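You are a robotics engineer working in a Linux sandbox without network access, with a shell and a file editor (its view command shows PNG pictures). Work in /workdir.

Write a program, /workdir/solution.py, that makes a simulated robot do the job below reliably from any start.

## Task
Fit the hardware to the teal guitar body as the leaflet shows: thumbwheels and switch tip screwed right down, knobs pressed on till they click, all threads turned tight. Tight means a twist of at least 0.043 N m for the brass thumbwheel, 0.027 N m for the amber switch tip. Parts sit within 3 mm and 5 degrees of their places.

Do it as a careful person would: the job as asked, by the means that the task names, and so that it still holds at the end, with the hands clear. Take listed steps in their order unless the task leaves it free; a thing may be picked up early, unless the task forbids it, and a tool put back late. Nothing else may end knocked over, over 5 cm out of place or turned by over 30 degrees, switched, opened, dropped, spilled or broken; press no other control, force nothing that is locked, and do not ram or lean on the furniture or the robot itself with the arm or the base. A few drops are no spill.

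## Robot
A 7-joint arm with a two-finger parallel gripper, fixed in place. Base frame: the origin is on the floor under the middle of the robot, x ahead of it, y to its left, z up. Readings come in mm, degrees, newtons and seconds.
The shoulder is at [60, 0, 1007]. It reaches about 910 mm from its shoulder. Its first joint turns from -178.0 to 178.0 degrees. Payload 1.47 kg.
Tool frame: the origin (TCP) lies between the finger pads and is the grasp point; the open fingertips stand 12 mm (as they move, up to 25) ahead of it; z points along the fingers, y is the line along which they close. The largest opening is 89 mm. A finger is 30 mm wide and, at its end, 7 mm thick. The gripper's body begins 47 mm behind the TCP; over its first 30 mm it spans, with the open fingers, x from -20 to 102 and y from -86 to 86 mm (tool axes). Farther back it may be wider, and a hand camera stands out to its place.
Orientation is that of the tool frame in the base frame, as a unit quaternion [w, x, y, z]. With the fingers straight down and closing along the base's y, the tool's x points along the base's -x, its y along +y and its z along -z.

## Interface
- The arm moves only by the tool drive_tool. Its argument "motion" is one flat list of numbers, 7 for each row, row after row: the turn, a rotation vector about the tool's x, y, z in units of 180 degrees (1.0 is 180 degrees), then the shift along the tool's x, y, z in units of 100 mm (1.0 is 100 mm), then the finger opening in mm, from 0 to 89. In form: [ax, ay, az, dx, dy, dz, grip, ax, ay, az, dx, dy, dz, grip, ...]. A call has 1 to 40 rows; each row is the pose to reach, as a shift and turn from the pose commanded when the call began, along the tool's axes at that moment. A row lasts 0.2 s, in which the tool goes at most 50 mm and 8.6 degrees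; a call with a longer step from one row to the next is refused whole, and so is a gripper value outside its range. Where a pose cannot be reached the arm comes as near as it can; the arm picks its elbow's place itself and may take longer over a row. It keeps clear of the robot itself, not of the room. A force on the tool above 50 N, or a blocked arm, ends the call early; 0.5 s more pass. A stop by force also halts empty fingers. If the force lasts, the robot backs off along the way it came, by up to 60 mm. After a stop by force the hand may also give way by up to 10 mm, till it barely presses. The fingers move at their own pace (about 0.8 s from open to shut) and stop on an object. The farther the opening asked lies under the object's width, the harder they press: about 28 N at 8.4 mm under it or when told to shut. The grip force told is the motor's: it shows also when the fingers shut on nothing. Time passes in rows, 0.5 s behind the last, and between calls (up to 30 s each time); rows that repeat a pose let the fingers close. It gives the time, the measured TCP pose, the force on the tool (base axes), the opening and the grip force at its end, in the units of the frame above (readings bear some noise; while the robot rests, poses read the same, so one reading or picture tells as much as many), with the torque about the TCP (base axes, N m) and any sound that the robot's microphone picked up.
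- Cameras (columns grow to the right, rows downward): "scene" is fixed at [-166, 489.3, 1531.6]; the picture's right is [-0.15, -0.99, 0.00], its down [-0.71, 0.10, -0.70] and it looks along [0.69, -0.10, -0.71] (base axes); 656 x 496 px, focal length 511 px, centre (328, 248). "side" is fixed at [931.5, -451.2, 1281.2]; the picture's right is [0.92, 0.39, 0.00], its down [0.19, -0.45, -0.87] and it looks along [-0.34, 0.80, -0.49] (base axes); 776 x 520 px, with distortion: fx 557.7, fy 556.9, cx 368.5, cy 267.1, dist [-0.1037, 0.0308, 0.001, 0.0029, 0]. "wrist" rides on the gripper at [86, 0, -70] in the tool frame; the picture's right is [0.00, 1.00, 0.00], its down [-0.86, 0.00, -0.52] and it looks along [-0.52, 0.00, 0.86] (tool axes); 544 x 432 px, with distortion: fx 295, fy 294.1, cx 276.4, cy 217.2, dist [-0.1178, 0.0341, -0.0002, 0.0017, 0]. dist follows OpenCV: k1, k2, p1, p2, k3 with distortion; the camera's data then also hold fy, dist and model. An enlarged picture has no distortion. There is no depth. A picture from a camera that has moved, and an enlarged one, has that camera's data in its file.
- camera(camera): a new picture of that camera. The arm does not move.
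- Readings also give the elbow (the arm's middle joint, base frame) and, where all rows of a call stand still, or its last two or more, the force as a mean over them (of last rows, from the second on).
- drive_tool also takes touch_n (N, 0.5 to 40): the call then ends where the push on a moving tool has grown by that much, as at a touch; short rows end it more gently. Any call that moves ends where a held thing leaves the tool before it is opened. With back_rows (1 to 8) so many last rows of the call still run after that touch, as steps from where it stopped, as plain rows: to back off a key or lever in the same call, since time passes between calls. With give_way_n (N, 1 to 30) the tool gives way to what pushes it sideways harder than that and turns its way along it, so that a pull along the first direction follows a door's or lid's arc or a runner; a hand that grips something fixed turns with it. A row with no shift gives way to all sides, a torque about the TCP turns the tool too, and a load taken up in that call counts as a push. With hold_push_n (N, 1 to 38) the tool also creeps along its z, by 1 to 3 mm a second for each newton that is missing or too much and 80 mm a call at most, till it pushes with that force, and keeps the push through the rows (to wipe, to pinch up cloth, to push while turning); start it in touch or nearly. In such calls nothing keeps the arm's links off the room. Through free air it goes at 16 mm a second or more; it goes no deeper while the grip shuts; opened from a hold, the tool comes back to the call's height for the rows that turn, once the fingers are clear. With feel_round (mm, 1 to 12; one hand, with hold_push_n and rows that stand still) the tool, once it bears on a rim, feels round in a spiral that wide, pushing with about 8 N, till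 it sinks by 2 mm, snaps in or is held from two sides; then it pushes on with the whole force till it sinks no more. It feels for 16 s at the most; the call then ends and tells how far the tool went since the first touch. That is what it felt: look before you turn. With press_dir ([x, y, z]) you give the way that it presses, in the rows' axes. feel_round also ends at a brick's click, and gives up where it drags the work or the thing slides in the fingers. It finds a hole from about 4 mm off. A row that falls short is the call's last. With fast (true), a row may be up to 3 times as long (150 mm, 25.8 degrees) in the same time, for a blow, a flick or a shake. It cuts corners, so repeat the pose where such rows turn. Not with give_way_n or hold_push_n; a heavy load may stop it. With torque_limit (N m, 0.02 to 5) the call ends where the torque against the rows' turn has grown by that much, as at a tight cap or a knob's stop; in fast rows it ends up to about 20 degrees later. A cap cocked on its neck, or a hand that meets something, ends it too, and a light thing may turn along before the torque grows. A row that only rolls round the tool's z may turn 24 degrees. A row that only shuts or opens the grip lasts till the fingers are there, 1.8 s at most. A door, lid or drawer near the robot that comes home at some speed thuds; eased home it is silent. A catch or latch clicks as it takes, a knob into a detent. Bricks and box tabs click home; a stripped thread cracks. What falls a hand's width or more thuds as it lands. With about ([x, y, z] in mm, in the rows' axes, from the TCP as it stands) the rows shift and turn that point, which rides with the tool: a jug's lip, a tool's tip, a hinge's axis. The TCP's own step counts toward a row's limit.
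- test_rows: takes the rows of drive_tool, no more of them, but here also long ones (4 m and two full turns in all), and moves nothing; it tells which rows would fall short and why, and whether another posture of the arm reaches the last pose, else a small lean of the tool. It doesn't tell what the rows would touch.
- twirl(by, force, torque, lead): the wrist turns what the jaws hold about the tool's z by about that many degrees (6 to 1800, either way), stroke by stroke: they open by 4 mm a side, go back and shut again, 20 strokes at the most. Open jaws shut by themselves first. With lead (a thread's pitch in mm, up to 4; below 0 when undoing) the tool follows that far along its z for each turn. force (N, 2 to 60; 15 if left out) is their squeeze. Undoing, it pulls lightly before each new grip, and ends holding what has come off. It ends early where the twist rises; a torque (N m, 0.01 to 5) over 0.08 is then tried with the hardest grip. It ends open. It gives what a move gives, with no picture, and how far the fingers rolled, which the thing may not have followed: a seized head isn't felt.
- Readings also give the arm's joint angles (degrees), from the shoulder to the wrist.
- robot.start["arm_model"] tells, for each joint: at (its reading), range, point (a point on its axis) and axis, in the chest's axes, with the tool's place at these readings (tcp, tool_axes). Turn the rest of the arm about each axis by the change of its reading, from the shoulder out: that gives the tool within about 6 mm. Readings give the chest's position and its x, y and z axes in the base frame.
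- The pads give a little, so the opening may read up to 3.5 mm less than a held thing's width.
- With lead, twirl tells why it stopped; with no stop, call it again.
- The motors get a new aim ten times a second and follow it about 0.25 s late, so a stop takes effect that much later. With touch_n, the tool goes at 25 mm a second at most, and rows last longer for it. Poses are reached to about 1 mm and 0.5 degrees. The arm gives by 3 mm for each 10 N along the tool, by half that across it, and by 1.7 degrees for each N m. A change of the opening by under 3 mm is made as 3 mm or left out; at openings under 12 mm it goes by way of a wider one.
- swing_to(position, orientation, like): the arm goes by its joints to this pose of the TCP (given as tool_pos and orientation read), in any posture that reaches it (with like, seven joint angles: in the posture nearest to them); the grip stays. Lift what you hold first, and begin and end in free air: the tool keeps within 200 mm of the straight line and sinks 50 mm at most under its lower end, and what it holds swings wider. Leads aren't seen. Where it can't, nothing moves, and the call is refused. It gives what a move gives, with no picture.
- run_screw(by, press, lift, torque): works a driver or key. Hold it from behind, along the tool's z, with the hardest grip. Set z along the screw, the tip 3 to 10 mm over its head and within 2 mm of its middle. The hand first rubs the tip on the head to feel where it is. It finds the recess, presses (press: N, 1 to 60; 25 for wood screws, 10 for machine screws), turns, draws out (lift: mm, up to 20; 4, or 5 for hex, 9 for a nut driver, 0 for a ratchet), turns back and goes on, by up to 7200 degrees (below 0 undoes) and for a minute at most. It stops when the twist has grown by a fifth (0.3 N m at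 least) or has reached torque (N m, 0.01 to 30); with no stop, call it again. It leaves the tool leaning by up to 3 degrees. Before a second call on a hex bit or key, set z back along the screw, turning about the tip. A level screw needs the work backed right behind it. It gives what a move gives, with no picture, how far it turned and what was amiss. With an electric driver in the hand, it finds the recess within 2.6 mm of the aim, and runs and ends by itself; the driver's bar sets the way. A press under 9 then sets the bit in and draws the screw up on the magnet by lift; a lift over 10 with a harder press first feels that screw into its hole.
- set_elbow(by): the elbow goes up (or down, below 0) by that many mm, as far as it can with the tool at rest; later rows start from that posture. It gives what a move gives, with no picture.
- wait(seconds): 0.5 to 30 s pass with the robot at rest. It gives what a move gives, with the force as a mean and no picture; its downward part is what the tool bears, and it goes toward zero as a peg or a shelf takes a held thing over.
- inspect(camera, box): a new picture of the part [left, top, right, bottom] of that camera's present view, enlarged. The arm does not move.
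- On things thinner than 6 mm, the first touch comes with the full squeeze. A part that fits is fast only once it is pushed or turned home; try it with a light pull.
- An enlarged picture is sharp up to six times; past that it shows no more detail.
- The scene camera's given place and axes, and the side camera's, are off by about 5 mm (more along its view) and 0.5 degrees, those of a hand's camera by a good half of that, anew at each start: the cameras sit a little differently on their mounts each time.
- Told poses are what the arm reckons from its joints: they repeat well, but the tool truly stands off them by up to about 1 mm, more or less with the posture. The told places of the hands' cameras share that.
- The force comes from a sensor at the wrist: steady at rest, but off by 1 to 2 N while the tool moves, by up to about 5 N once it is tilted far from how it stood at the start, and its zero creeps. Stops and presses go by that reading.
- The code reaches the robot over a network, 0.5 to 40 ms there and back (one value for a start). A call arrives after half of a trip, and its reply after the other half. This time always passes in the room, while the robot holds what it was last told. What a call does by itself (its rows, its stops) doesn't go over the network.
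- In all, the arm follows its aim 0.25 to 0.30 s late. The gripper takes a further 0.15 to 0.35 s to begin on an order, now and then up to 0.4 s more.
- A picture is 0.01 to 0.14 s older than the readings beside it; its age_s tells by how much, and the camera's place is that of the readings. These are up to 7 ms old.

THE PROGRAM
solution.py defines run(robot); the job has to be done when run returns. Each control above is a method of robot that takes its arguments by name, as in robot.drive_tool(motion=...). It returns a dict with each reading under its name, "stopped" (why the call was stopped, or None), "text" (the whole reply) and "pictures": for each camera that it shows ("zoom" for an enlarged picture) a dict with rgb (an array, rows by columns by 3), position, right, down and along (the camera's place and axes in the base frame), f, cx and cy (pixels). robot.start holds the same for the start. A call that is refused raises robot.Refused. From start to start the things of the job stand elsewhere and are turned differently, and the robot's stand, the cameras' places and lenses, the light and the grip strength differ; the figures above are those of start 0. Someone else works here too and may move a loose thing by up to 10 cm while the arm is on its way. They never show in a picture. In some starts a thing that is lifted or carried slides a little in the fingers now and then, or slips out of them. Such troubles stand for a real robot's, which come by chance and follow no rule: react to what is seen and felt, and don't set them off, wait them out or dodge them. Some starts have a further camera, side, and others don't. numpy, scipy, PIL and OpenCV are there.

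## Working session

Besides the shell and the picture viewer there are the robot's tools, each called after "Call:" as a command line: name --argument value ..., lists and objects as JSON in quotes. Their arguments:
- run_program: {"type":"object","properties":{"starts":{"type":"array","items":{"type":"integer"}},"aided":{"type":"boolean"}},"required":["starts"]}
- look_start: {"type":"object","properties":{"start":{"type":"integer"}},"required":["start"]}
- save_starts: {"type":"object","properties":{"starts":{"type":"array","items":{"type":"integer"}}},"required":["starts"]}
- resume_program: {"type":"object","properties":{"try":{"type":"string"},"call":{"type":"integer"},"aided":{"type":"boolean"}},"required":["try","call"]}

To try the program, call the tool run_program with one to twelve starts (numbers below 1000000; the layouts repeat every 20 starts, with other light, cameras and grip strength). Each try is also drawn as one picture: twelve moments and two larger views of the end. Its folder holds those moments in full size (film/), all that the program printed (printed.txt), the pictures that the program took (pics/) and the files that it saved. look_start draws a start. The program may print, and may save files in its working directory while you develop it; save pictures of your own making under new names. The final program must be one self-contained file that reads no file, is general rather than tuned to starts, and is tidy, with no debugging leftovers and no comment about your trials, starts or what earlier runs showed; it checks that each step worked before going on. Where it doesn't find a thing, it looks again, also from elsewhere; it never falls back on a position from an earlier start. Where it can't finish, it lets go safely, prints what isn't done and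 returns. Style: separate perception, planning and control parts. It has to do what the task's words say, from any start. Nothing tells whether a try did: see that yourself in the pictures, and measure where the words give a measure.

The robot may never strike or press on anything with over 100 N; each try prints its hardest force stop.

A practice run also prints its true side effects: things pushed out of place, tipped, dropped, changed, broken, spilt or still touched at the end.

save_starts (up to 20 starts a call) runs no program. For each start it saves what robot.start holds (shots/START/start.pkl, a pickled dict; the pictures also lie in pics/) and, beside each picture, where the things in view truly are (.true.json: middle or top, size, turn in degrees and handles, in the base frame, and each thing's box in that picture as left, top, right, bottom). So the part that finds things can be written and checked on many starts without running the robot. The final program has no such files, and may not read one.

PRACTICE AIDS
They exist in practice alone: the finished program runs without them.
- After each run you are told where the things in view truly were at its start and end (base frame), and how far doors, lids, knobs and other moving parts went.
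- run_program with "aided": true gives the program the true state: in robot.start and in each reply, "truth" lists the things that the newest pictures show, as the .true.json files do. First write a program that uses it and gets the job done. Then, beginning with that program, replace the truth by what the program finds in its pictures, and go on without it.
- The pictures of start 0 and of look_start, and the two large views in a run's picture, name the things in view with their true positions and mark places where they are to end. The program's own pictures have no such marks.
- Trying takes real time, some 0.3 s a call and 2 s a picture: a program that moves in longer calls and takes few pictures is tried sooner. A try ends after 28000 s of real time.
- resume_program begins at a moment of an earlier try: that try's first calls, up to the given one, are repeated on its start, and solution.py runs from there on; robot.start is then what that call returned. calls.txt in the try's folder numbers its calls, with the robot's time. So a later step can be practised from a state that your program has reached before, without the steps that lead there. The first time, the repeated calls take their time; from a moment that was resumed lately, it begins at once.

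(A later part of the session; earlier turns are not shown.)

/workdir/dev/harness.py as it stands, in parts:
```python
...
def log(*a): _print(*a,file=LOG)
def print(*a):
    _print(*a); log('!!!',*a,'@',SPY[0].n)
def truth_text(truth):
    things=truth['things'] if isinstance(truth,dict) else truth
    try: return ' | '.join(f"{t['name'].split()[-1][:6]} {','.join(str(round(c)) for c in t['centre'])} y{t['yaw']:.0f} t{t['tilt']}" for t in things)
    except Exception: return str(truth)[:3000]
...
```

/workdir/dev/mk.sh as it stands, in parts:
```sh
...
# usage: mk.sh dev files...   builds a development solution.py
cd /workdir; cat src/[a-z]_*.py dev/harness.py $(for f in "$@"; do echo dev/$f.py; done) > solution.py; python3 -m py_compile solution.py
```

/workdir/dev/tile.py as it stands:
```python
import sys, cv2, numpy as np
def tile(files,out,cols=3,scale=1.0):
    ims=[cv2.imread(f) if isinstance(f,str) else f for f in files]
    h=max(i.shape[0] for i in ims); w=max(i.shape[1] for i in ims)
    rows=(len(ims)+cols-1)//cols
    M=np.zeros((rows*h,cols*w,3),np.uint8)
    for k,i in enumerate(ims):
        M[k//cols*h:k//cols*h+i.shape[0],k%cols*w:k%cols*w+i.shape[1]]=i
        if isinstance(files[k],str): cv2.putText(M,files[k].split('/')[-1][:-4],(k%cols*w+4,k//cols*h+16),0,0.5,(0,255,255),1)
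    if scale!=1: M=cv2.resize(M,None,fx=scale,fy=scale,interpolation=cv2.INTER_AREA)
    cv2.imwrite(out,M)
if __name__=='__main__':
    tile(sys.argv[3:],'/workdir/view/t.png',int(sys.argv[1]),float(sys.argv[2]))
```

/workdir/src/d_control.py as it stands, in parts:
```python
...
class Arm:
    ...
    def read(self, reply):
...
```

```bash
cd /workdir && python3 - <<'E'
p='dev/harness.py'; s=open(p).read()
s=s.replace("y{t['yaw']:.0f} t{t['tilt']}","y{t.get('yaw',0):.0f} t{t.get('tilt',0)}").replace("for t in things)","for t in things if 'centre' in t)")
open(p,'w').write(s)
E
cat > dev/L <<'E'
#!/usr/bin/env python3
"""usage: L run from to [width] [-q]  log lines between two calls; truth only where it changed; -q: no plain call lines"""
import sys,glob,re,ast
q='-q' in sys.argv; A=[a for a in sys.argv[1:] if a!='-q']
d=sorted(glob.glob(f'/workdir/runs/*{A[0]}'))[-1]; a,b=int(A[1]),int(A[2]); W=int(A[3]) if len(A)>3 else 220
n=0; seen=[]
for l in open(d+'/log.txt'):
    l=l.rstrip()
    m=re.match(r'   \[(\d+)\]',l)
    if m: n=int(m.group(1))
    if l.startswith('   [T]'):
        k=int(l.split()[1]); body=l.split(None,2)[2] if len(l.split())>2 else ''
        items=[(x,(int(p),int(r),int(z)),int(y),int(t)) for x,p,r,z,y,t in re.findall(r"(\S+) (-?\d+),(-?\d+),(-?\d+) y(-?\d+) t(\d+)",body)]
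        items+=[(x.split()[-1][:6],(round(float(p)),round(float(r)),round(float(z))),round(float(y)),int(t)) for x,p,r,z,y,t in re.findall(r"'name': '([^']+)', 'centre': \[(\S+), (\S+), (\S+)\], 'size': \[[^\]]*\], 'yaw': (\S+), 'tilt': (\d+)",body)]
        new=[i for i in items if not any(i[0]==s[0] and max(abs(u-v) for u,v in zip(i[1],s[1]))<=1 and abs(i[3]-s[3])<2 and (abs(i[2]-s[2])<3 or i[0] in('thumbw','knob') ) for s in seen)]
        seen+=new
        if new and a<=k<=b and k>1: print('  T',k,' | '.join(f"{i[0]} {i[1][0]},{i[1][1]},{i[1][2]} y{i[2]} t{i[3]}" for i in new)[:W])
        continue
    if a<=n<=b:
        if q and m and "['" not in l: continue
        l=re.sub(r'(\d\.\d\d)\d+',r'\1',l.strip()); l=re.sub('  +',' ',l); l=re.sub(r' q\[[^\]]*\]','',l) if W<300 else l
        print(l[:W])
E
dev/L 021_start41 240 335 170 -q | grep -v '^round' ; echo; dev/L 021_start41 490 570 170 -q | grep -v '^round'
```

```text
  T 243 ring 341,-309,766 y-81 t0
  T 244 ring 421,0,817 y-88 t0 | ring 418,-3,798 y-89 t14
held [ 0.31 -0.11 0.1 0.03 -0.09 0.06] 0.90 [ 0.31 -0.09 0.12 0.05 -0.16 0.07] 0.91
track [-0.42 -0.86 -0.02 0. 0. 0.03] 0.82
seat [-0.06 0. -0.01 0. -0. -0.33] 0.81
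  T 247 ring 433,1,808 y-88 t0 | ring 419,-3,800 y-91 t0
  T 252 ring 434,1,808 y-88 t3 | ring 420,-3,800 y-90 t4
[252] drive 9r g41.0 touch_n=5 t438.1 p[433.1,0.9,826.2] F[-0.4,0.2,1.1] T-0.01 w47.2/16.4 ['stopped in row 3: touch']
  T 254 pickup 433,1,783 y-89 t0
[254] drive 12r g41.0 touch_n=5 t440.2 p[432.7,0.9,825.8] F[-0.7,0.2,1.2] T-0.01 w47.2/16.3 ['stopped in row 3: touch']
left 19.30
  T 256 pickup 432,1,783 y-88 t2 | ring 438,2,807 y-92 t3 | ring 423,-1,797 y-91 t11
[256] drive 3r g41.0 hold_push_n=8 feel_round=4 t458.5 p[436.9,2.4,823.9] F[-0.9,0.0,9.2] T-0.01 w47.2/17.0 ['the tool went since the first touch: [3.5, 1.3, -1.9]']
[258] drive 11r g41.0 touch_n=5 t460.8 p[436.9,2.4,824.5] F[-0.1,1.0,2.7] T0.01 w47.2/16.4 ['stopped in row 3: touch']
  T 259 ring 436,2,808 y-91 t3
  T 260 ring 423,0,796 y-91 t9
[260] drive 11r g41.0 touch_n=5 t462.9 p[435.0,2.9,824.6] F[-0.6,1.7,3.4] T0.06 w47.2/16.6 ['stopped in row 3: touch']
left after feeling 18.00
  T 262 ring 444,1,802 y-94 t3 | ring 431,1,786 y-88 t0
[262] drive 3r g41.0 hold_push_n=8 feel_round=4 t472.6 p[443.1,1.2,819.0] F[0.4,0.0,-0.1] T-0.01 w46.8/16.2 ['the tool went since the first touch: [7.6, -1.7, -5.7]', 'st
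  T 263 ring 444,1,804 y-94 t3
[264] drive 9r g41.0 touch_n=5 t475.2 p[443.2,1.4,818.5] F[0.0,-0.1,-0.1] T0.0 w46.8/16.2 ['stopped in row 4: touch']
[266] drive 8r g41.0 touch_n=5 t477.4 p[443.5,1.4,818.2] F[0.2,-0.1,0.7] T-0.02 w46.8/15.9 ['stopped in row 3: touch']
left after feeling 11.60
  T 268 ring 420,1,821 y-89 t3
held [ 0.76 -2.63 0.57 -0.06 0.11 -0.09] 0.51 [-0.09 0.47 4.66 2.7 0.37 0.1 ] 0.96
track [ 0.44 -0.12 -0.1 0. -0. -0.11] 0.67
seat [-0.59 -0.2 -0. 0. -0. -0.04] 0.71
  T 271 ring 432,2,802 y-88 t0
  T 273 ring 432,1,796 y-88 t0
[273] drive 11r g41.0 touch_n=5 t485.1 p[431.1,1.2,812.6] F[-0.2,0.1,1.0] T-0.01 w46.8/16.5 ['stopped in row 7: touch']
[275] drive 7r g41.0 touch_n=5 t487.3 p[431.2,1.1,812.1] F[-0.5,-0.1,1.2] T-0.02 w46.8/16.7 ['stopped in row 3: touch']
[277] drive 7r g41.0 touch_n=5 t489.6 p[431.0,0.8,811.9] F[-0.4,0.1,1.1] T-0.02 w46.8/15.8 ['stopped in row 3: touch']
left 10.23
  T 279 body 427,-16,773 y-88 t0 | pickup 426,-3,783 y-88 t0 | ring 426,-3,795 y-89 t1 | pickup 430,-87,783 y-88 t0 | ring 426,-2,786 y-88 t0 | thumbw 462,51,789 y-146 t0 | thumb
[279] drive 3r g41.0 hold_push_n=8 feel_round=4 t507.8 p[425.1,-2.7,810.8] F[-4.1,-0.8,13.5] T0.06 w47.2/17.4 ['the tool went since the first touch: [-6.6, -3.5, -0.8]']
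[281] drive 7r g41.0 touch_n=5 t510.1 p[425.0,-2.8,811.0] F[1.4,0.3,0.5] T0.02 w47.2/16.8 ['stopped in row 3: touch']
[283] drive 6r g41.0 touch_n=5 t512.3 p[425.0,-2.8,811.0] F[0.7,-0.5,0.8] T0.01 w47.2/17.3 ['stopped in row 3: touch']
left after feeling 9.43
  T 285 body 423,-16,773 y-89 t0 | pickup 422,-2,783 y-89 t0 | ring 422,-2,795 y-89 t1 | pickup 426,-87,783 y-89 t0 | ring 422,-2,786 y-90 t0 | thumbw 459,50,789 y-147 t0 | thumb
[285] drive 3r g41.0 hold_push_n=8 feel_round=4 t530.5 p[420.6,-2.5,810.9] F[10.1,-1.2,5.1] T0.19 w47.2/17.1 ['the tool went since the first touch: [-4.4, 0.1, -0.2]']
[287] drive 7r g41.0 touch_n=5 t532.8 p[420.3,-2.5,811.0] F[0.7,-0.1,-0.2] T0.01 w47.2/16.8 ['stopped in row 3: touch']
[289] drive 6r g41.0 touch_n=5 t534.9 p[420.4,-2.6,811.0] F[-0.2,0.0,0.4] T-0.02 w47.2/16.7 ['stopped in row 3: touch']
left after feeling 9.13
  T 291 ring 419,0,817 y-88 t1 | ring 419,0,808 y-88 t2
held [ 0.36 0.12 0.47 -0.55 -0.25 0.16] 0.82 [ 0.37 0.16 0.54 -0.54 -0.55 0.17] 0.81
track [ 2.83 -0.05 -0. 0. 0. 0.23] 0.30
  T 295 ring 418,0,966 y-88 t1 | ring 419,0,957 y-88 t2
  T 296 ring 416,11,1050 y-88 t31 | ring 421,11,1042 y-89 t30
overview (array([421.98, -3.17, 781.74, 0. , 0. , -88.7 ]), 0.60)
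  T 299 ring 435,57,856 y-88 t12 | ring 437,58,847 y-89 t12
guitar [421.17 -2.48 780.56 0. -0. -88.43] 0.66
  T 302 ring 409,-2,817 y-88 t0 | ring 409,-2,808 y-89 t1
held [-0.22 -0.32 0.11 0.17 -0.18 0.11] 0.86 [-0.22 -0.32 0.12 0.17 -0.35 0.12] 0.87
track [-0.36 -0.22 0.05 -0. 0. -0.14] 0.57
seat [-0.02 -0.56 0.01 0. -0. -0.35] 0.78
  T 305 ring 421,-2,803 y-89 t3 | ring 421,-2,791 y-89 t6
  T 309 ring 421,-2,797 y-90 t3
[309] drive 10r g41.0 touch_n=5 t553.3 p[420.3,-2.4,812.6] F[-0.7,-0.2,2.1] T-0.03 w46.8/16.8 ['stopped in row 5: touch']
[311] drive 8r g41.0 touch_n=5 t555.6 p[420.6,-2.4,812.4] F[-0.5,0.1,0.8] T0.0 w46.8/16.5 ['stopped in row 4: touch']
left 12.46
  T 313 body 424,-20,773 y-89 t0 | pickup 423,-6,784 y-88 t1 | ring 422,-7,796 y-88 t3 | pickup 426,-90,783 y-89 t0 | ring 423,-7,786 y-88 t0 | thumbw 459,47,789 y-147 t0 | thumb
[313] drive 3r g41.0 hold_push_n=8 feel_round=4 t573.8 p[421.4,-7.7,812.0] F[4.6,8.1,7.4] T-0.28 w46.8/16.5 ['the tool went since the first touch: [1.0, -4.8, -0.3]']
[315] drive 8r g41.0 touch_n=5 t576.1 p[420.6,-8.1,812.2] F[0.1,0.3,0.9] T-0.04 w46.8/16.0 ['stopped in row 3: touch']
[317] drive 8r g41.0 touch_n=5 t578.4 p[420.5,-8.0,812.2] F[-0.1,0.3,1.0] T-0.03 w46.8/16.2 ['stopped in row 3: touch']
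left after feeling 11.96
  T 319 body 421,-21,773 y-88 t0 | pickup 420,-7,783 y-88 t0 | ring 419,-6,796 y-88 t2 | pickup 424,-92,783 y-88 t0 | ring 420,-6,786 y-88 t0 | thumbw 455,46,789 y-146 t0 | thumb
[319] drive 3r g41.0 hold_push_n=8 feel_round=4 t596.6 p[418.0,-6.2,811.4] F[-3.5,-9.4,8.6] T-0.18 w46.8/16.1 ['the tool went since the first touch: [-3.1, 1.6, -0.8]']
[321] drive 8r g41.0 touch_n=5 t598.8 p[418.2,-6.2,811.4] F[-0.4,-0.8,0.3] T-0.02 w47.2/16.5 ['stopped in row 2: touch']
[323] drive 7r g41.0 touch_n=5 t600.9 p[418.7,-6.3,811.4] F[-0.3,-0.5,0.4] T-0.02 w47.2/16.9 ['stopped in row 3: touch']
left after feeling 11.06
!!! Trying again: the pickup ring did not go onto its place. @ 324
===== pickup ring (0, 0)
  T 325 ring 526,61,801 y-89 t1 | ring 526,61,791 y-89 t1
  T 327 ring 526,61,797 y-89 t1 | ring 527,61,786 y-89 t0
[327] drive 12r g41.0 touch_n=5 t607.0 p[525.5,60.7,812.0] F[-0.6,-0.6,2.0] T0.0 w46.8/16.1 ['stopped in row 6: touch']
[329] drive 9r g41.0 touch_n=5 t609.4 p[526.3,61.0,812.0] F[-0.1,-0.1,0.8] T-0.01 w46.8/15.8 ['stopped in row 4: touch']
  T 331 ring 526,62,794 y-89 t0 | ring 527,63,786 y-89 t0
examine ring(-60.7,105.8,16.1 t0 s1.00) ring(-62.1,107.2,3.9 t0 s0.52)

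!!! Trying again: no pickup ring is to be seen. @ 491
===== pickup ring (0, 0)
examine ring(-61.4,110.4,3.7 t0 s0.58) ring(-61.9,104.2,3.8 t0 s0.68)
plan w47 f1.5 c1.4 o59/59 p0/-0 r7/-2 at [523.57 62.4 805.22]
measured ring(-62.4,114.1,4.9 t0 s0.57)
plan w47 f0.5 c1.3 o59/59 p-0/-0 r7/-2 at [533.49 63.07 805.35]
  T 506 ring 527,63,807 y-89 t0 | ring 528,63,799 y-89 t0
  T 507 ring 402,-2,824 y-88 t0 | ring 403,-2,816 y-89 t0
held [-0.04 2.03 -0.18 0.24 0.03 0.18] 0.51 [ 1.57 -5.61 0.56 -4.14 0.05 0.25] 0.52
track [ 4.87 -2.17 0.01 -0. 0. 0.61] 0.52
seat [-0.36 -0.41 -0. 0. -0. -0.05] 0.52
  T 510 ring 409,-7,810 y-89 t0 | ring 410,-7,802 y-89 t0
  T 515 ring 409,-7,808 y-89 t0 | ring 410,-7,800 y-89 t0
[515] drive 11r g41.0 touch_n=5 t997.2 p[416.3,-7.2,819.2] F[-0.1,0.1,0.0] T-0.02 w46.8/16.7 ['stopped in row 5: touch']
[517] drive 9r g41.0 touch_n=5 t999.4 p[417.0,-7.5,819.2] F[-0.3,-0.3,0.3] T-0.02 w46.8/16.4 ['stopped in row 3: touch']
left 14.77
  T 519 ring 406,-8,802 y-88 t10 | ring 408,-8,794 y-88 t10
[519] drive 3r g41.0 hold_push_n=8 feel_round=4 t1017.6 p[414.4,-7.5,812.1] F[1.7,-1.6,7.9] T-0.03 w46.8/16.4 ['the tool went since the first touch: [-2.2, -0.4, -6.8]']
[521] drive 6r g41.0 touch_n=5 t1019.9 p[413.5,-6.5,812.4] F[-0.8,-0.8,0.9] T-0.01 w46.8/16.6 ['stopped in row 3: touch']
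[523] drive 6r g41.0 touch_n=5 t1022.2 p[413.8,-6.6,812.2] F[-0.2,0.0,0.2] T-0.02 w46.8/16.4 ['stopped in row 3: touch']
left after feeling 7.97
  T 525 pickup 420,-5,783 y-88 t0 | ring 400,-5,802 y-88 t10 | pickup 424,-90,783 y-88 t0 | ring 402,-5,794 y-88 t10 | thumbw 382,45,789 y-104 t0
[525] drive 3r g41.0 hold_push_n=8 feel_round=4 t1040.4 p[409.5,-4.7,810.4] F[-5.9,-9.0,9.2] T0.04 w46.8/16.8 ['the tool went since the first touch: [-4.5, 1.9, -1.9]']
[527] drive 6r g41.0 touch_n=5 t1042.8 p[410.0,-4.8,810.4] F[0.0,-0.5,0.0] T-0.04 w46.8/16.6 ['stopped in row 3: touch']
[529] drive 5r g41.0 touch_n=5 t1044.9 p[410.1,-5.0,810.3] F[0.0,0.1,0.0] T-0.02 w46.8/16.3 ['stopped in row 3: touch']
left after feeling 5.87
  T 531 ring 396,-7,827 y-88 t10 | ring 397,-7,819 y-88 t10
held [-0.63 -2.71 0.38 -2.42 0.02 0.03] 0.25 [ 0.41 -6.11 3.46 6.65 0.11 0.01] 0.45
track [-1.49 0.73 0. -0. 0. 0.33] 0.55
seat [-0.27 -0.1 -0.01 0. 0. -0.16] 0.56
!!! Trying again: the pickup ring did not go onto its place. @ 533
===== pickup ring (0, 0)
  T 534 ring 523,56,812 y2 t3 | ring 523,56,804 y2 t3
  T 536 ring 523,55,800 y2 t3 | ring 523,56,792 y2 t3
[536] drive 12r g41.0 touch_n=5 t1055.3 p[522.7,65.8,807.1] F[-0.5,0.0,0.6] T-0.01 w46.8/16.4 ['stopped in row 10: touch']
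[538] drive 5r g41.0 touch_n=5 t1057.5 p[522.8,66.0,807.1] F[-0.2,0.5,0.4] T-0.02 w46.8/16.8 ['stopped in row 3: touch']
  T 540 ring 523,56,794 y2 t0 | ring 523,56,786 y2 t0
examine ring(-59.9,106.6,10.4 t0 s1.00) ring(-57.5,105.6,3.8 t0 s0.66)
plan w47 f1.5 c1.5 o59/59 p-0/-0 r-85/-3 at [522.73 56.28 805.29]
measured ring(-56.6,105.3,4.6 t0 s0.56)
plan w47 f0.5 c1.5 o59/59 p-0/-0 r-85/-3 at [522.46 55.34 805.13]
  T 550 ring 523,56,807 y2 t0 | ring 523,56,799 y2 t0
  T 551 ring 409,-6,825 y-88 t0 | ring 409,-6,817 y-87 t0
held [-1.05 0.84 0.75 0.45 0.05 0.05] 0.54 [ 2.66 0.61 0.99 -0.4 0.05 0.05] 0.57
track [ 0.02 -0.03 0. -0. 0. -0.05] 0.56
seat [-0.14 -0.2 -0. 0. -0. -0.23] 0.72
  T 554 ring 419,-7,809 y-88 t0 | ring 420,-7,801 y-88 t0
  T 558 ring 419,-7,807 y-88 t0 | ring 419,-7,799 y-88 t0
[558] drive 10r g41.0 touch_n=5 t1094.2 p[418.4,-6.9,818.5] F[0.3,0.2,0.1] T-0.03 w47.2/16.8 ['stopped in row 4: touch']
  T 560 ring 419,-7,794 y-88 t0
[560] drive 9r g41.0 touch_n=5 t1097.6 p[418.9,-7.4,805.7] F[0.2,0.4,0.7] T-0.01 w47.2/16.5 ['stopped in row 9: touch']
[562] drive 3r g41.0 touch_n=5 t1099.8 p[418.9,-7.4,805.6] F[-0.3,0.4,0.2] T0.0 w47.2/16.6 ['stopped in row 3: touch']
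left 2.27
track [0.47 0.29 0.05 0. 0. 0.12] 0.54
check [-0.77 -1.05 -1.11 0.52 -0.04 -0.63] 0.90
STATE 5 call 566 cpu 106
===== pickup ring (85, 0)
```

```bash
cd /workdir && ls runs/021_start41/pics | awk -F_ '$1>=155 && $1<=225' | tr '\n' ' '; ls runs/021_start41 | grep -E '^o0(1[56]|2[12])' | tr '\n' ' '; cat dev/m.py; grep -n 'def ' dev/lib.py
```

```text
158_zoom.json 158_zoom.png 160_zoom.json 160_zoom.png 161_zoom.json 161_zoom.png 164_zoom.json 164_zoom.png 170_zoom.json 170_zoom.png 171_zoom.json 171_zoom.png 188_zoom.json 188_zoom.png 190_zoom.json 190_zoom.png 191_zoom.json 191_zoom.png 193_zoom.json 193_zoom.png 198_zoom.json 198_zoom.png 200_zoom.json 200_zoom.png 201_zoom.json 201_zoom.png 203_zoom.json 203_zoom.png 207_zoom.json 207_zoom.png 209_zoom.json 209_zoom.png 210_zoom.json 210_zoom.png 213_zoom.json 213_zoom.png 219_zoom.json 219_zoom.png 220_zoom.json 220_zoom.png o0157_check0.jpg o0157_track0.jpg o0159_examine0.jpg o0162_take0.jpg o0162_take1.jpg o0168_examine0.jpg o0210_take0.jpg o0210_take1.jpg o0219_check0.jpg o0219_track0.jpg o0223_examine0.jpg o0226_take0.jpg o0226_take1.jpg import cv2,numpy as np,sys,os
fs=sys.argv[2:]; n=int(sys.argv[1]); w=1500//n if n>2 else 544; h=int(w*432/544)
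ims=[cv2.resize(cv2.imread(f),(w,h),interpolation=cv2.INTER_AREA) for f in fs]
for im,f in zip(ims,fs): cv2.putText(im,os.path.basename(f)[:-4],(5,16),0,0.5,(0,255,255),1)
while len(ims)%n: ims.append(ims[0]*0)
cv2.imwrite('/tmp/m.png',np.vstack([np.hstack(ims[k:k+n]) for k in range(0,len(ims),n)]))
7:def load(run,name): return pickle.load(open(glob.glob(f'/workdir/runs/{run}*/{name}.pkl')[0],'rb'))
8:def overlay(view,items,zoom=1):
19:def view(d,err=None,hand=True):
23:def survey(s): return pickle.load(open(sorted(glob.glob(f'/workdir/runs/*_start{s}/survey.pkl'))[-1],'rb'))
24:def state(run,k): return pickle.load(open(glob.glob(f'/workdir/runs/{run}*/state{k}.pkl')[0],'rb'))
25:def pic(run,n,err,opening=89):
```

```bash
cd /workdir/runs/021_start41 && sed -n '150,166p' calls.txt | cut -c1-100; python3 ../../dev/m.py 3 o0159_examine0.jpg o0162_take0.jpg o0162_take1.jpg o0219_check0.jpg o0219_track0.jpg $(ls pics/*zoom.png | awk -F'[/_]' '$2>=219' | head -4 | tail -1)
```

```text
150 281.6 s wait
151 284.4 s drive_tool
152 285.6 s drive_tool
153 286.6 s drive_tool
154 287.6 s wait
155 289.2 s drive_tool
156 290.8 s drive_tool
157 290.9 s inspect
158 295.1 s drive_tool
159 295.1 s inspect
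160 295.3 s inspect
161 298.5 s drive_tool
162 298.6 s inspect
163 300.1 s drive_tool
164 301.6 s drive_tool
165 304.7 s drive_tool
166 304.8 s inspect
```

View /tmp/m.png

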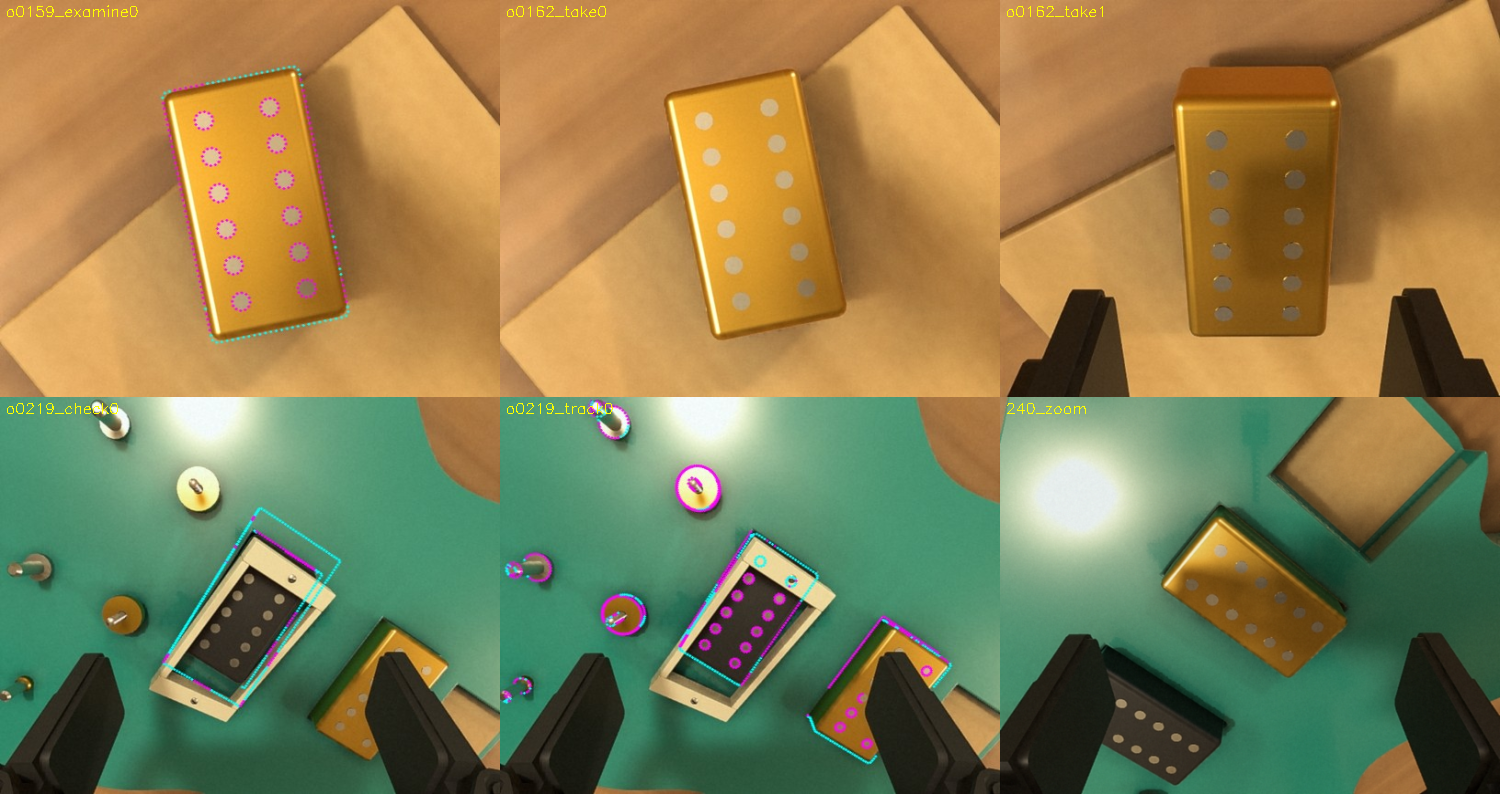

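```bash
cd /workdir && dev/L 021_start42 236 262 200 | grep -v '^round' | cut -c1-170; echo; dev/L 021_start42 0 20 900 -q | grep survey;  dev/L 021_start42 455 490 150 -q | head -20;  echo; dev/L 021_start43 280 300 170  | grep -v '^round'
```

```text
[236] drive 3r g8.0 t426.5 p[292.6,429.6,835.3] F[-0.2,0.2,-0.6] T0.02 w14.0/17.5
  T 237 bridge 294,431,798 y-42 t0
[237] drive 11r g8.0 touch_n=5 t429.5 p[292.3,429.5,817.4] F[-0.1,0.2,0.7] T0.01 w14.0/17.5 ['stopped in row 11: touch']
[238] wait t430.5 p[292.3,429.5,817.4] F[-0.1,0.0,0.7] T0.0 w14.0/17.7
left -0.06
[239] drive 3r g26.0 t432.1 p[292.3,429.5,817.4] F[-0.2,0.3,0.4] T0.0 w26.5/0.1
[240] drive 5r g26.0 t433.6 p[292.9,430.0,867.7] F[-0.1,0.2,0.3] T0.0 w26.5/0.0
track [-0.22 -0.1 0.01 -0. -0. 0.01] 0.73
check [-0.01 0.16 0.79 0.23 0.41 0.24] 0.76
STATE 7 call 241 cpu 36
===== tailpiece (-102, 0)
[242] drive 11r g89.0 t437.5 p[182.7,663.4,871.5] F[0.1,0.3,0.1] T0.0 w88.8/0.0
examine tailp(-308.5,131.7,-27.5 t0 s0.75) tailp(-308.4,132.0,-27.5 t0 s0.87)
plan w18 f3.0 c0.9 o30/30 p-0/-0 r-55/19 at [192.25 700.65 775.74]
[245] drive 14r g30.0 t441.9 p[192.3,699.5,825.2] F[-0.2,-0.1,0.5] T0.0 w29.9/0.0
measured tailp(-307.8,133.2,-27.5 t0 s0.94)
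plan w18 f3.0 c0.9 o30/30 p0/-0 r-56/19 at [193.49 701.12 775.75]
[247] drive 4r g30.0 t443.4 p[193.9,700.3,825.6] F[-0.4,0.2,0.1] T0.0 w29.9/0.0
  T 248 tailpi 135,686,754 y45 t0
[248] drive 14r g30.0 touch_n=4 t446.7 p[193.7,700.7,775.3] F[-0.2,0.3,0.6] T0.0 w29.9/0.2
[249] drive 3r g12.0 t448.3 p[193.6,700.7,775.3] F[-0.3,0.1,0.8] T0.0 w12.0/0.0
[250] wait t449.3 p[193.6,700.7,775.3] F[-0.2,0.0,0.6] T0.0 w12.0/0.0
!!! Trying again: the fingers did not close on the part as they should. @ 250
===== tailpiece (-102, 0)
[251] drive 3r g30.0 t451.0 p[193.6,700.7,775.3] F[-0.3,0.0,0.7] T0.0 w29.9/0.0
[252] drive 5r g30.0 t452.6 p[193.4,700.8,825.8] F[-0.1,0.2,0.6] T0.01 w29.9/0.0
[253] drive 9r g89.0 t456.2 p[195.0,692.5,921.7] F[-0.6,0.1,0.4] T-0.03 w88.8/0.0
[255] drive 5r g89.0 t458.1 p[140.8,671.0,876.5] F[-0.2,0.5,0.4] T0.01 w88.8/0.0
examine tailp(-339.9,82.8,-27.5 t0 s0.90) tailp(-339.9,82.7,-27.5 t0 s0.89)
plan w18 f4.5 c0.8 o30/30 p0/-0 r-51/19 at [135.79 685.43 777.29]
[258] drive 8r g30.0 t461.5 p[135.9,684.1,827.2] F[-0.3,0.4,0.4] T0.0 w30.4/0.1
measured tailp(-339.5,83.2,-27.4 t0 s0.95)
plan w18 f1.5 c0.9 o30/30 p0/-0 r-51/19 at [136.41 685.48 774.35]
[260] drive 4r g30.0 t463.0 p[136.6,685.2,823.9] F[-0.4,0.5,0.2] T0.0 w30.4/0.1
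[261] drive 14r g30.0 touch_n=4 t466.4 p[137.1,684.6,774.2] F[-0.4,-0.1,0.9] T0.0 w30.4/0.1
[262] drive 3r g12.0 t468.6 p[137.1,684.7,774.3] F[-0.6,0.3,0.6] T0.0 w17.9/16.3

survey 2 ring(390.6,-28.6,-30.3 t0 s0.93) ring(297.7,-69.8,-30.3 t0 s0.85) pickub(277.7,28.0,-21.1 t0 s0.78) pickug(430.4,97.3,-24.8 t20 s0.80) plate(-317.1,-63.0,-24.7 t0 s0.81) bridg(-310.5,82.6,-27.1 t0 s0.79) tailp(-308.7,128.8,-27.6 t0 s0.61) thumb(-352.3,40.5,-24.6 t0 s0.88) thumb(-272.6,36.9,-24.6 t0 s0.83) knob(-314.7,-9.2,-24.5 t0 s0.79) knob(-369.6,-6.8,-24.5 t0 s0.73) tip(-247.6,-12.1,-28.0 t91 s0.52)
examine knob(208.4,97.8,10.0 t90 s0.48) None
examine knob(43.4,124.4,-32.0 t90 s0.43) None
examine knob(21.8,110.7,10.1 t90 s0.41) None
round [551.07 119.81 760.84]
round [623.74 202.39 760.83]
round [128.26 638.4 760.82]
round [ 55.6 555.82 760.83] knob(-401.1,-174.4,-32.0 t90 s0.43)
examine knob(-401.1,-174.4,-32.0 t90 s0.43) None
round [-31.94 706.11 760.82]
round [703.77 58.71 760.83]
round [226.01 772.18 760.81]
round [-51.45 456.88 760.84]
!!! Traceback (most recent call last):
File "solution.py", line 2194, in run
try: _run(SPY[0])
~~~~^^^^^^^^
File "solution.py", line 2125, in run
task()
~~~~^^
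File "solution.py", line 2107, in work

[281] drive 15r g89.0 t491.3 p[172.2,384.3,868.1] F[-0.1,-0.4,-0.4] T0.02 w88.8/0.1
examine tip(-268.9,-56.7,-24.9 t0 s0.82) tip(-268.9,-57.3,-24.8 t0 s0.98)
plan w12 f4.5 c0.5 o24/24 p0/-0 r-32/-6 at [186.8 415.64 777.08]
[284] drive 11r g24.0 t495.8 p[185.8,415.2,827.6] F[-0.3,0.0,0.0] T0.0 w24.4/0.1
measured tip(-267.9,-57.1,-24.6 t0 s0.98)
plan w12 f4.5 c0.5 o24/24 p0/-0 r-32/-6 at [187.69 414.97 777.28]
[286] drive 4r g24.0 t497.4 p[186.5,414.1,827.3] F[0.0,0.0,-0.1] T0.0 w24.4/0.0
  T 287 tip 202,443,757 y-47 t0
[287] drive 14r g24.0 touch_n=4 t500.7 p[186.7,414.2,777.2] F[0.0,0.1,0.1] T-0.01 w24.4/0.1
[288] drive 3r g6.4 t502.5 p[186.8,414.3,777.3] F[-0.1,0.2,-0.1] T0.0 w6.3/0.1
[289] wait t503.5 p[186.8,414.3,777.3] F[0.0,0.2,0.1] T0.0 w6.3/0.0
!!! Trying again: the fingers did not close on the part as they should. @ 289
===== switch tip (-30, -105)
[290] drive 3r g24.0 t505.0 p[186.8,414.3,777.3] F[0.0,0.2,0.0] T-0.01 w23.7/0.1
[291] drive 5r g24.0 t506.6 p[187.0,413.7,827.0] F[-0.2,0.3,-0.3] T-0.01 w23.7/0.0
[292] drive 6r g89.0 t509.4 p[182.7,408.1,915.8] F[-0.1,0.3,-0.3] T0.0 w88.8/0.0
[294] drive 5r g89.0 t512.0 p[200.2,428.6,872.6] F[0.0,0.2,-0.2] T0.0 w88.8/0.0
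examine tip(-276.7,-27.8,-24.8 t0 s0.89) tip(-276.6,-27.7,-24.8 t0 s0.99)
plan w12 f4.5 c0.5 o24/24 p-0/-0 r12/-6 at [202.18 442.01 777.09]
[297] drive 12r g24.0 t516.2 p[201.2,440.7,827.2] F[0.3,0.4,0.1] T-0.01 w24.1/0.1
measured tip(-277.3,-28.0,-24.9 t0 s0.99)
plan w12 f4.5 c0.5 o24/24 p-0/-0 r12/-6 at [201.51 442.28 777.03]
[299] drive 4r g24.0 t517.7 p[200.3,441.5,827.0] F[0.2,0.3,0.0] T-0.01 w24.1/0.0
[300] drive 14r g24.0 touch_n=4 t521.1 p[200.1,441.9,777.0] F[0.3,0.5,0.2] T-0.01 w24.1/0.1
```

```bash
cd /workdir && dev/L 021_start45 0 20 900 -q | grep survey; dev/L 021_start45 160 245 170 -q | grep -v '^round'; echo; dev/L 021_start45 290 345 170 -q | grep -v '^round'
```

```text
survey 2 ring(400.6,-0.5,-30.3 t0 s0.76) ring(278.7,-104.9,-30.8 t9 s0.55) pickub(335.6,97.3,-20.9 t0 s0.89) pickug(415.5,102.4,-20.9 t0 s0.77) knob(243.8,103.5,10.0 t90 s0.41) bridg(-322.0,37.7,-27.1 t0 s0.72) tailp(-326.1,83.4,-27.7 t0 s0.74) thumb(-278.4,-2.9,-24.6 t0 s0.85) thumb(-358.1,-9.7,-24.6 t0 s0.91) knob(-314.2,-54.3,-24.5 t0 s0.87) tip(-251.1,-55.2,-28.0 t90 s0.87) plate(-309.5,-107.7,-24.6 t0 s0.83) knob(-369.0,-59.0,-24.4 t0 s0.92)
  T 160 pickup 496,155,828 y-45 t0
held [-0.79 0.03 0.02 0.4 -0.01 0.05] 0.94 [-0.76 0.03 0.04 0.42 -0.06 0.06] 0.94
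track [-0.17 0.87 -0.02 0. 0. 0.05] 0.70
seat [ 0.47 0.05 0.01 -0. -0. -0.05] 0.59
  T 163 pickup 513,172,799 y-45 t0
  T 164 pickup 513,172,793 y-45 t0
[164] drive 9r g32.0 touch_n=5 t322.3 p[510.6,169.7,819.5] F[-0.3,0.1,-1.0] T-0.02 w38.1/16.8 ['stopped in row 5: touch']
  T 166 pickup 513,172,784 y-45 t0
[166] drive 6r g32.0 touch_n=5 t325.3 p[510.8,169.8,810.7] F[-1.1,0.0,1.2] T-0.03 w38.1/16.1 ['stopped in row 6: touch']
[168] drive 2r g32.0 touch_n=5 t327.5 p[510.7,169.6,810.7] F[-0.5,-0.2,0.3] T-0.02 w38.1/16.5 ['stopped in row 2: touch']
left 0.36
track [-0.03 -0.07 0.01 0. -0. 0.14] 0.74
check [ 0.11 -0.13 -1.14 0.32 0.66 0.04] 0.77
STATE 4 call 172 cpu 37
===== pickup ring (0, 0)
examine ring(401.0,-2.3,-30.4 t0 s0.76) ring(400.5,-2.2,-30.4 t0 s1.00)
plan w47 f1.5 c1.5 o59/59 p-0/-0 r-72/-15 at [734.75 -51.63 772.33]
measured ring(401.7,-1.9,-29.8 t0 s0.99)
plan w47 f1.0 c1.5 o59/59 p-0/-0 r-72/-15 at [735.88 -52.23 772.42]
  T 181 ring 737,-52,766 y-22 t0
  T 182 ring 443,223,817 y-44 t0
held [-0.17 0.03 -0.01 -0.17 0.04 0.37] 0.97 [-0.17 0.02 -0.01 -0.18 0.06 0.39] 0.98
track [ 0.54 -0.4 0.02 -0. 0. 0.07] 0.80
seat [-0.3 0.17 -0.01 0. -0. -0.1 ] 0.76
  T 185 ring 452,232,803 y-44 t0
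  T 186 ring 452,232,786 y-44 t0
[186] drive 11r g41.0 touch_n=5 t357.4 p[452.2,231.9,806.3] F[-0.1,0.4,0.8] T0.01 w46.8/16.4 ['stopped in row 11: touch']
[188] drive 2r g41.0 touch_n=5 t359.6 p[452.4,232.1,806.2] F[-0.3,0.4,0.8] T0.0 w46.8/16.7 ['stopped in row 2: touch']
left 0.54
track [ 0.08 -0.15 -0.02 -0. 0. 0.05] 0.75
check [-0.55 0.57 0.56 -0.08 0.09 0.04] 0.99
STATE 5 call 192 cpu 38
===== pickup ring (85, 0)
examine ring(277.7,-105.9,-30.9 t9 s0.55) None
!!! Trying again: no pickup ring is to be seen. @ 227
===== pickup ring (85, 0)
examine ring(275.0,-107.0,-32.3 t8 s0.86) ring(280.7,-115.4,-29.9 t1 s0.69)
plan w47 f1.0 c1.5 o59/59 p0/-0 r-68/-25 at [570.43 -48.42 772.32]
measured ring(278.1,-105.5,-30.0 t0 s0.99)
plan w47 f1.0 c1.5 o59/59 p-0/-0 r-67/-25 at [575.71 -39.43 772.3 ]

  T 294 tailpi 282,522,769 y50 t0
  T 295 tailpi 284,522,754 y50 t0
[295] drive 17r g12.0 t539.6 p[287.1,514.7,840.2] F[-0.5,0.3,0.1] T0.01 w11.6/0.1 ['stopped in row 4: the held thing left the tool']
!!! Trying again: the part slipped out of the fingers. @ 295
===== tailpiece (-102, 0)
examine tailp(-323.7,87.2,-27.7 t0 s0.75) tailp(-323.5,87.5,-27.8 t0 s0.84)
plan w18 f1.5 c1.0 o30/30 p0/-0 r-73/-2 at [283.64 520.97 774.29]
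measured tailp(-323.5,88.1,-27.7 t0 s0.90)
plan w18 f1.5 c1.0 o30/30 p0/-0 r-73/-2 at [284.08 521.45 774.32]
  T 308 tailpi 284,521,768 y50 t0
  T 309 tailpi 371,295,820 y-45 t0
held [-0.44 -0.81 -0.04 -0.01 0. -0.15] 0.96 [-0.44 -0.91 -0.18 -0.09 0. -0.16] 0.96
track [ 0.04 -0.14 0.02 -0. -0. -0. ] 0.80
seat [ 0. -0. -0. -0. -0. -0.01] 0.77
  T 312 tailpi 380,303,812 y-45 t0
  T 317 tailpi 381,303,792 y-45 t0
[317] drive 13r g12.0 touch_n=5 t574.2 p[380.8,302.9,811.6] F[-0.4,0.8,0.4] T0.01 w18.0/16.5 ['stopped in row 13: touch']
left -0.24
track [-0.14 -0.01 0.03 -0. -0. -0.04] 0.77
check [ 0.03 -0.11 -0.66 -0.16 0.06 0.02] 0.94
STATE 8 call 321 cpu 57
===== control plate (-80, -105)
examine plate(-309.8,-105.0,-24.9 t0 s0.83) plate(-309.1,-104.3,-24.8 t0 s0.96)
plan w32 f-1.0 c2.6 o44/44 p0/-0 r-65/84 at [158.69 374.94 779.35]
measured plate(-308.8,-103.6,-25.2 t0 s0.98)
plan w32 f-1.0 c2.6 o44/44 p-0/-0 r-65/84 at [159.43 375.25 778.91]
  T 330 plate 159,376,771 y-40 t0
  T 331 plate 207,348,756 y-83 t13
[331] drive 28r g26.0 t597.2 p[211.4,341.3,837.4] F[-0.3,0.2,-0.3] T0.0 w25.7/0.1 ['stopped in row 9: the held thing left the tool']
!!! Trying again: the part slipped out of the fingers. @ 331
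===== control plate (-80, -105)
```

```bash
cd /workdir && cat dev/lib.py; dev/L 021_start42 400 456 200 -q | grep -E 'examine|round|STATE' | cut -c1-200; dev/L 021_start46 140 186 170 -q | grep -v '^round';
```

```text
import glob, pickle, sys, json, time, os
sys.path.insert(0,'/workdir/dev')
for f in sorted(glob.glob('/workdir/src/[a-z]_*.py')): exec(compile(open(f).read(),f,'exec'))
from tile import tile
np.set_printoptions(suppress=True,precision=2,linewidth=160)
log=lambda *a:None; show=lambda *a:None
def load(run,name): return pickle.load(open(glob.glob(f'/workdir/runs/{run}*/{name}.pkl')[0],'rb'))
def overlay(view,items,zoom=1):
    im=view.image[:,:,::-1].astype(np.uint8).copy()
    if zoom!=1: im=cv2.resize(im,None,fx=zoom,fy=zoom,interpolation=cv2.INTER_CUBIC)
    for shape,pose in items:
        m=visible_edges(shape,pose,view)
        if m is None: continue
        m=match_edges(m,0.5)
        ok=m.found&(abs(m.misfit(pose))<0.5+0.2*m.scale)
        for u,o in zip((view.project(apply(pose,m.points))+.5)*zoom-.5,ok):
            cv2.circle(im,(int(u[0]*16),int(u[1]*16)),12,(255,0,255) if o else (255,255,0),-1,cv2.LINE_AA,4)
    return im
def view(d,err=None,hand=True):
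    v=View(d,err)
    if hand: v.blockers=[(fingers_shape(d.get('opening',89)),d['hand'])]
    return v
def survey(s): return pickle.load(open(sorted(glob.glob(f'/workdir/runs/*_start{s}/survey.pkl'))[-1],'rb'))
def state(run,k): return pickle.load(open(glob.glob(f'/workdir/runs/{run}*/state{k}.pkl')[0],'rb'))
def pic(run,n,err,opening=89):
    R=glob.glob(f'/workdir/runs/{run}*')[0]; calls=[int(l.split()[0]) for l in open(R+'/calls.txt') if l.strip().endswith('inspect')]
    fs=sorted(glob.glob(R+'/pics/*_zoom.png'),key=lambda f:int(os.path.basename(f).split('_')[0])); f=fs[calls[-len(fs):].index(n)]; d=json.load(open(f[:-3]+'json')); d['rgb']=cv2.imread(f)[:,:,::-1]
    v=View(d,err); mount=shift(86,0,-70); mount[:3,:3]=np.array([[0,1,0],[-0.857,0,-0.515],[-0.515,0,0.857]]).T
    v.hand=v.told@inverse(mount); v.blockers=[(fingers_shape(opening),v.hand)]; return v
[420] drive 3r g13.8 hold_push_n=8 feel_round=4 t764.5 p[199.1,364.6,810.1] F[3.4,9.9,8.2] T0.0 w19.6/16.3 ['the tool went since the first touch: [-1.3, -5.4, -1.7]']
STATE 11 call 441 cpu 59
examine knob(-372.1,9.0,-24.5 t0 s0.73) knob(-371.3,10.2,-24.5 t0 s0.53)
round [219.4 431.66 760.83]
round [395.97 329.56 760.83] knob(230.8,113.6,-32.0 t90 s0.42) knob(112.1,13.9,17.5 t89 s0.46) knob(112.2,-0.8,17.5 t89 s0.49)
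examine knob(112.2,-0.8,17.5 t89 s0.49) knob(113.7,-2.0,17.2 t91 s0.42)
examine knob(112.1,13.9,17.5 t89 s0.46) knob(113.9,13.0,10.0 t90 s0.41)
examine knob(208.4,97.8,10.0 t90 s0.48) None
[140] drive 6r g32.0 touch_n=5 t280.6 p[518.1,293.7,819.2] F[-1.4,-0.5,-0.6] T-0.01 w37.9/16.4 ['stopped in row 3: touch']
left 8.94
  T 142 body 525,275,773 y-44 t0 | pickup 514,284,783 y-43 t0 | thumbw 503,347,789 y-66 t0 | thumbw 452,294,789 y-37 t0
[142] drive 3r g32.0 hold_push_n=8 feel_round=4 t298.4 p[513.4,283.3,806.6] F[8.2,4.6,5.8] T-0.15 w37.9/16.4 ['the tool went since the first touch: [-5.3, -9.7, -2.6]']
left after feeling -3.75
track [ 3.84 -1.9 -0.01 -0. 0. 0.33] 0.23
check [ 1.88 -0.28 -0.89 0.12 2.65 0.4 ] 0.65
STATE 3 call 148 cpu 26
===== gold pickup (85, 0)
examine pickug(381.8,65.0,-20.7 t0 s0.80) pickug(381.7,64.6,-20.7 t0 s0.83)
plan w38 f12.0 c1.6 o50/50 p30/30 r-38/-22 at [834.58 71.28 788.39]
measured pickug(381.5,64.4,-22.5 t0 s0.88)
plan w38 f12.0 c1.6 o50/50 p30/30 r-38/-22 at [834.28 71.32 786.58]
  T 157 pickup 837,74,774 y-47 t0
  T 158 pickup 564,218,828 y-44 t0
held [ 0.23 -0.93 0.08 -0. 0. -0.11] 0.92 [ 0.22 -0.92 0.11 0.01 0.03 -0.15] 0.92
track [ 1.01 0.79 0. 0. -0. 0.04] 0.43
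seat [ 0.38 -0.07 -0. -0. 0. -0.01] 0.20
  T 161 pickup 581,234,800 y-44 t0
  T 166 pickup 581,234,795 y-44 t0
[166] drive 9r g32.0 touch_n=5 t333.7 p[577.7,231.1,821.0] F[-1.6,-0.8,0.0] T-0.07 w37.9/16.9 ['stopped in row 5: touch']
[168] drive 7r g32.0 touch_n=5 t335.9 p[577.7,231.5,820.9] F[-1.9,-0.9,0.5] T-0.07 w37.9/17.1 ['stopped in row 3: touch']
left 10.37
  T 170 body 523,278,773 y-44 t0 | pickup 512,287,783 y-43 t0 | pickup 577,232,790 y-43 t9 | thumbw 501,350,789 y-66 t0 | thumbw 450,297,789 y-37 t0
[170] drive 3r g32.0 hold_push_n=8 feel_round=4 t349.7 p[573.9,228.6,814.5] F[-2.9,-1.4,0.5] T-0.07 w37.9/16.6 ['the tool went since the first touch: [-4.5, -3.0, -6.4]',
  T 171 pickup 577,232,792 y-43 t9
[172] drive 4r g32.0 touch_n=5 t352.1 p[574.3,229.2,814.5] F[-2.6,-1.1,0.2] T-0.06 w37.9/16.3 ['stopped in row 4: touch']
[174] drive 4r g32.0 touch_n=5 t354.4 p[574.4,229.2,814.4] F[-2.1,-1.4,0.0] T-0.09 w37.9/16.2 ['stopped in row 3: touch']
left after feeling 3.87
  T 176 pickup 576,229,789 y-43 t10
[176] drive 3r g32.0 hold_push_n=8 feel_round=4 t372.6 p[572.9,226.1,810.5] F[1.0,-6.1,7.3] T-0.39 w37.9/17.0 ['the tool went since the first touch: [-2.1, -3.1, -3.8]']
[178] drive 3r g32.0 touch_n=5 t374.9 p[572.8,225.9,810.5] F[-2.2,-2.2,0.5] T-0.06 w37.9/16.7 ['stopped in row 3: touch']
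left after feeling -0.02
track [-2. 1.09 0. 0. -0. 0.01] 0.48
check [ 1.1 -0.19 4.1 2.28 2.51 0.59] 0.37
track [ 0.16 -0.06 -0. 0. -0. 0.01] 0.38
check [ 0.98 -0.18 3.87 0.81 2.61 0.56] 0.55
!!! Trying again: the gold pickup does not sit in its place. @ 184
===== gold pickup (85, 0)
```

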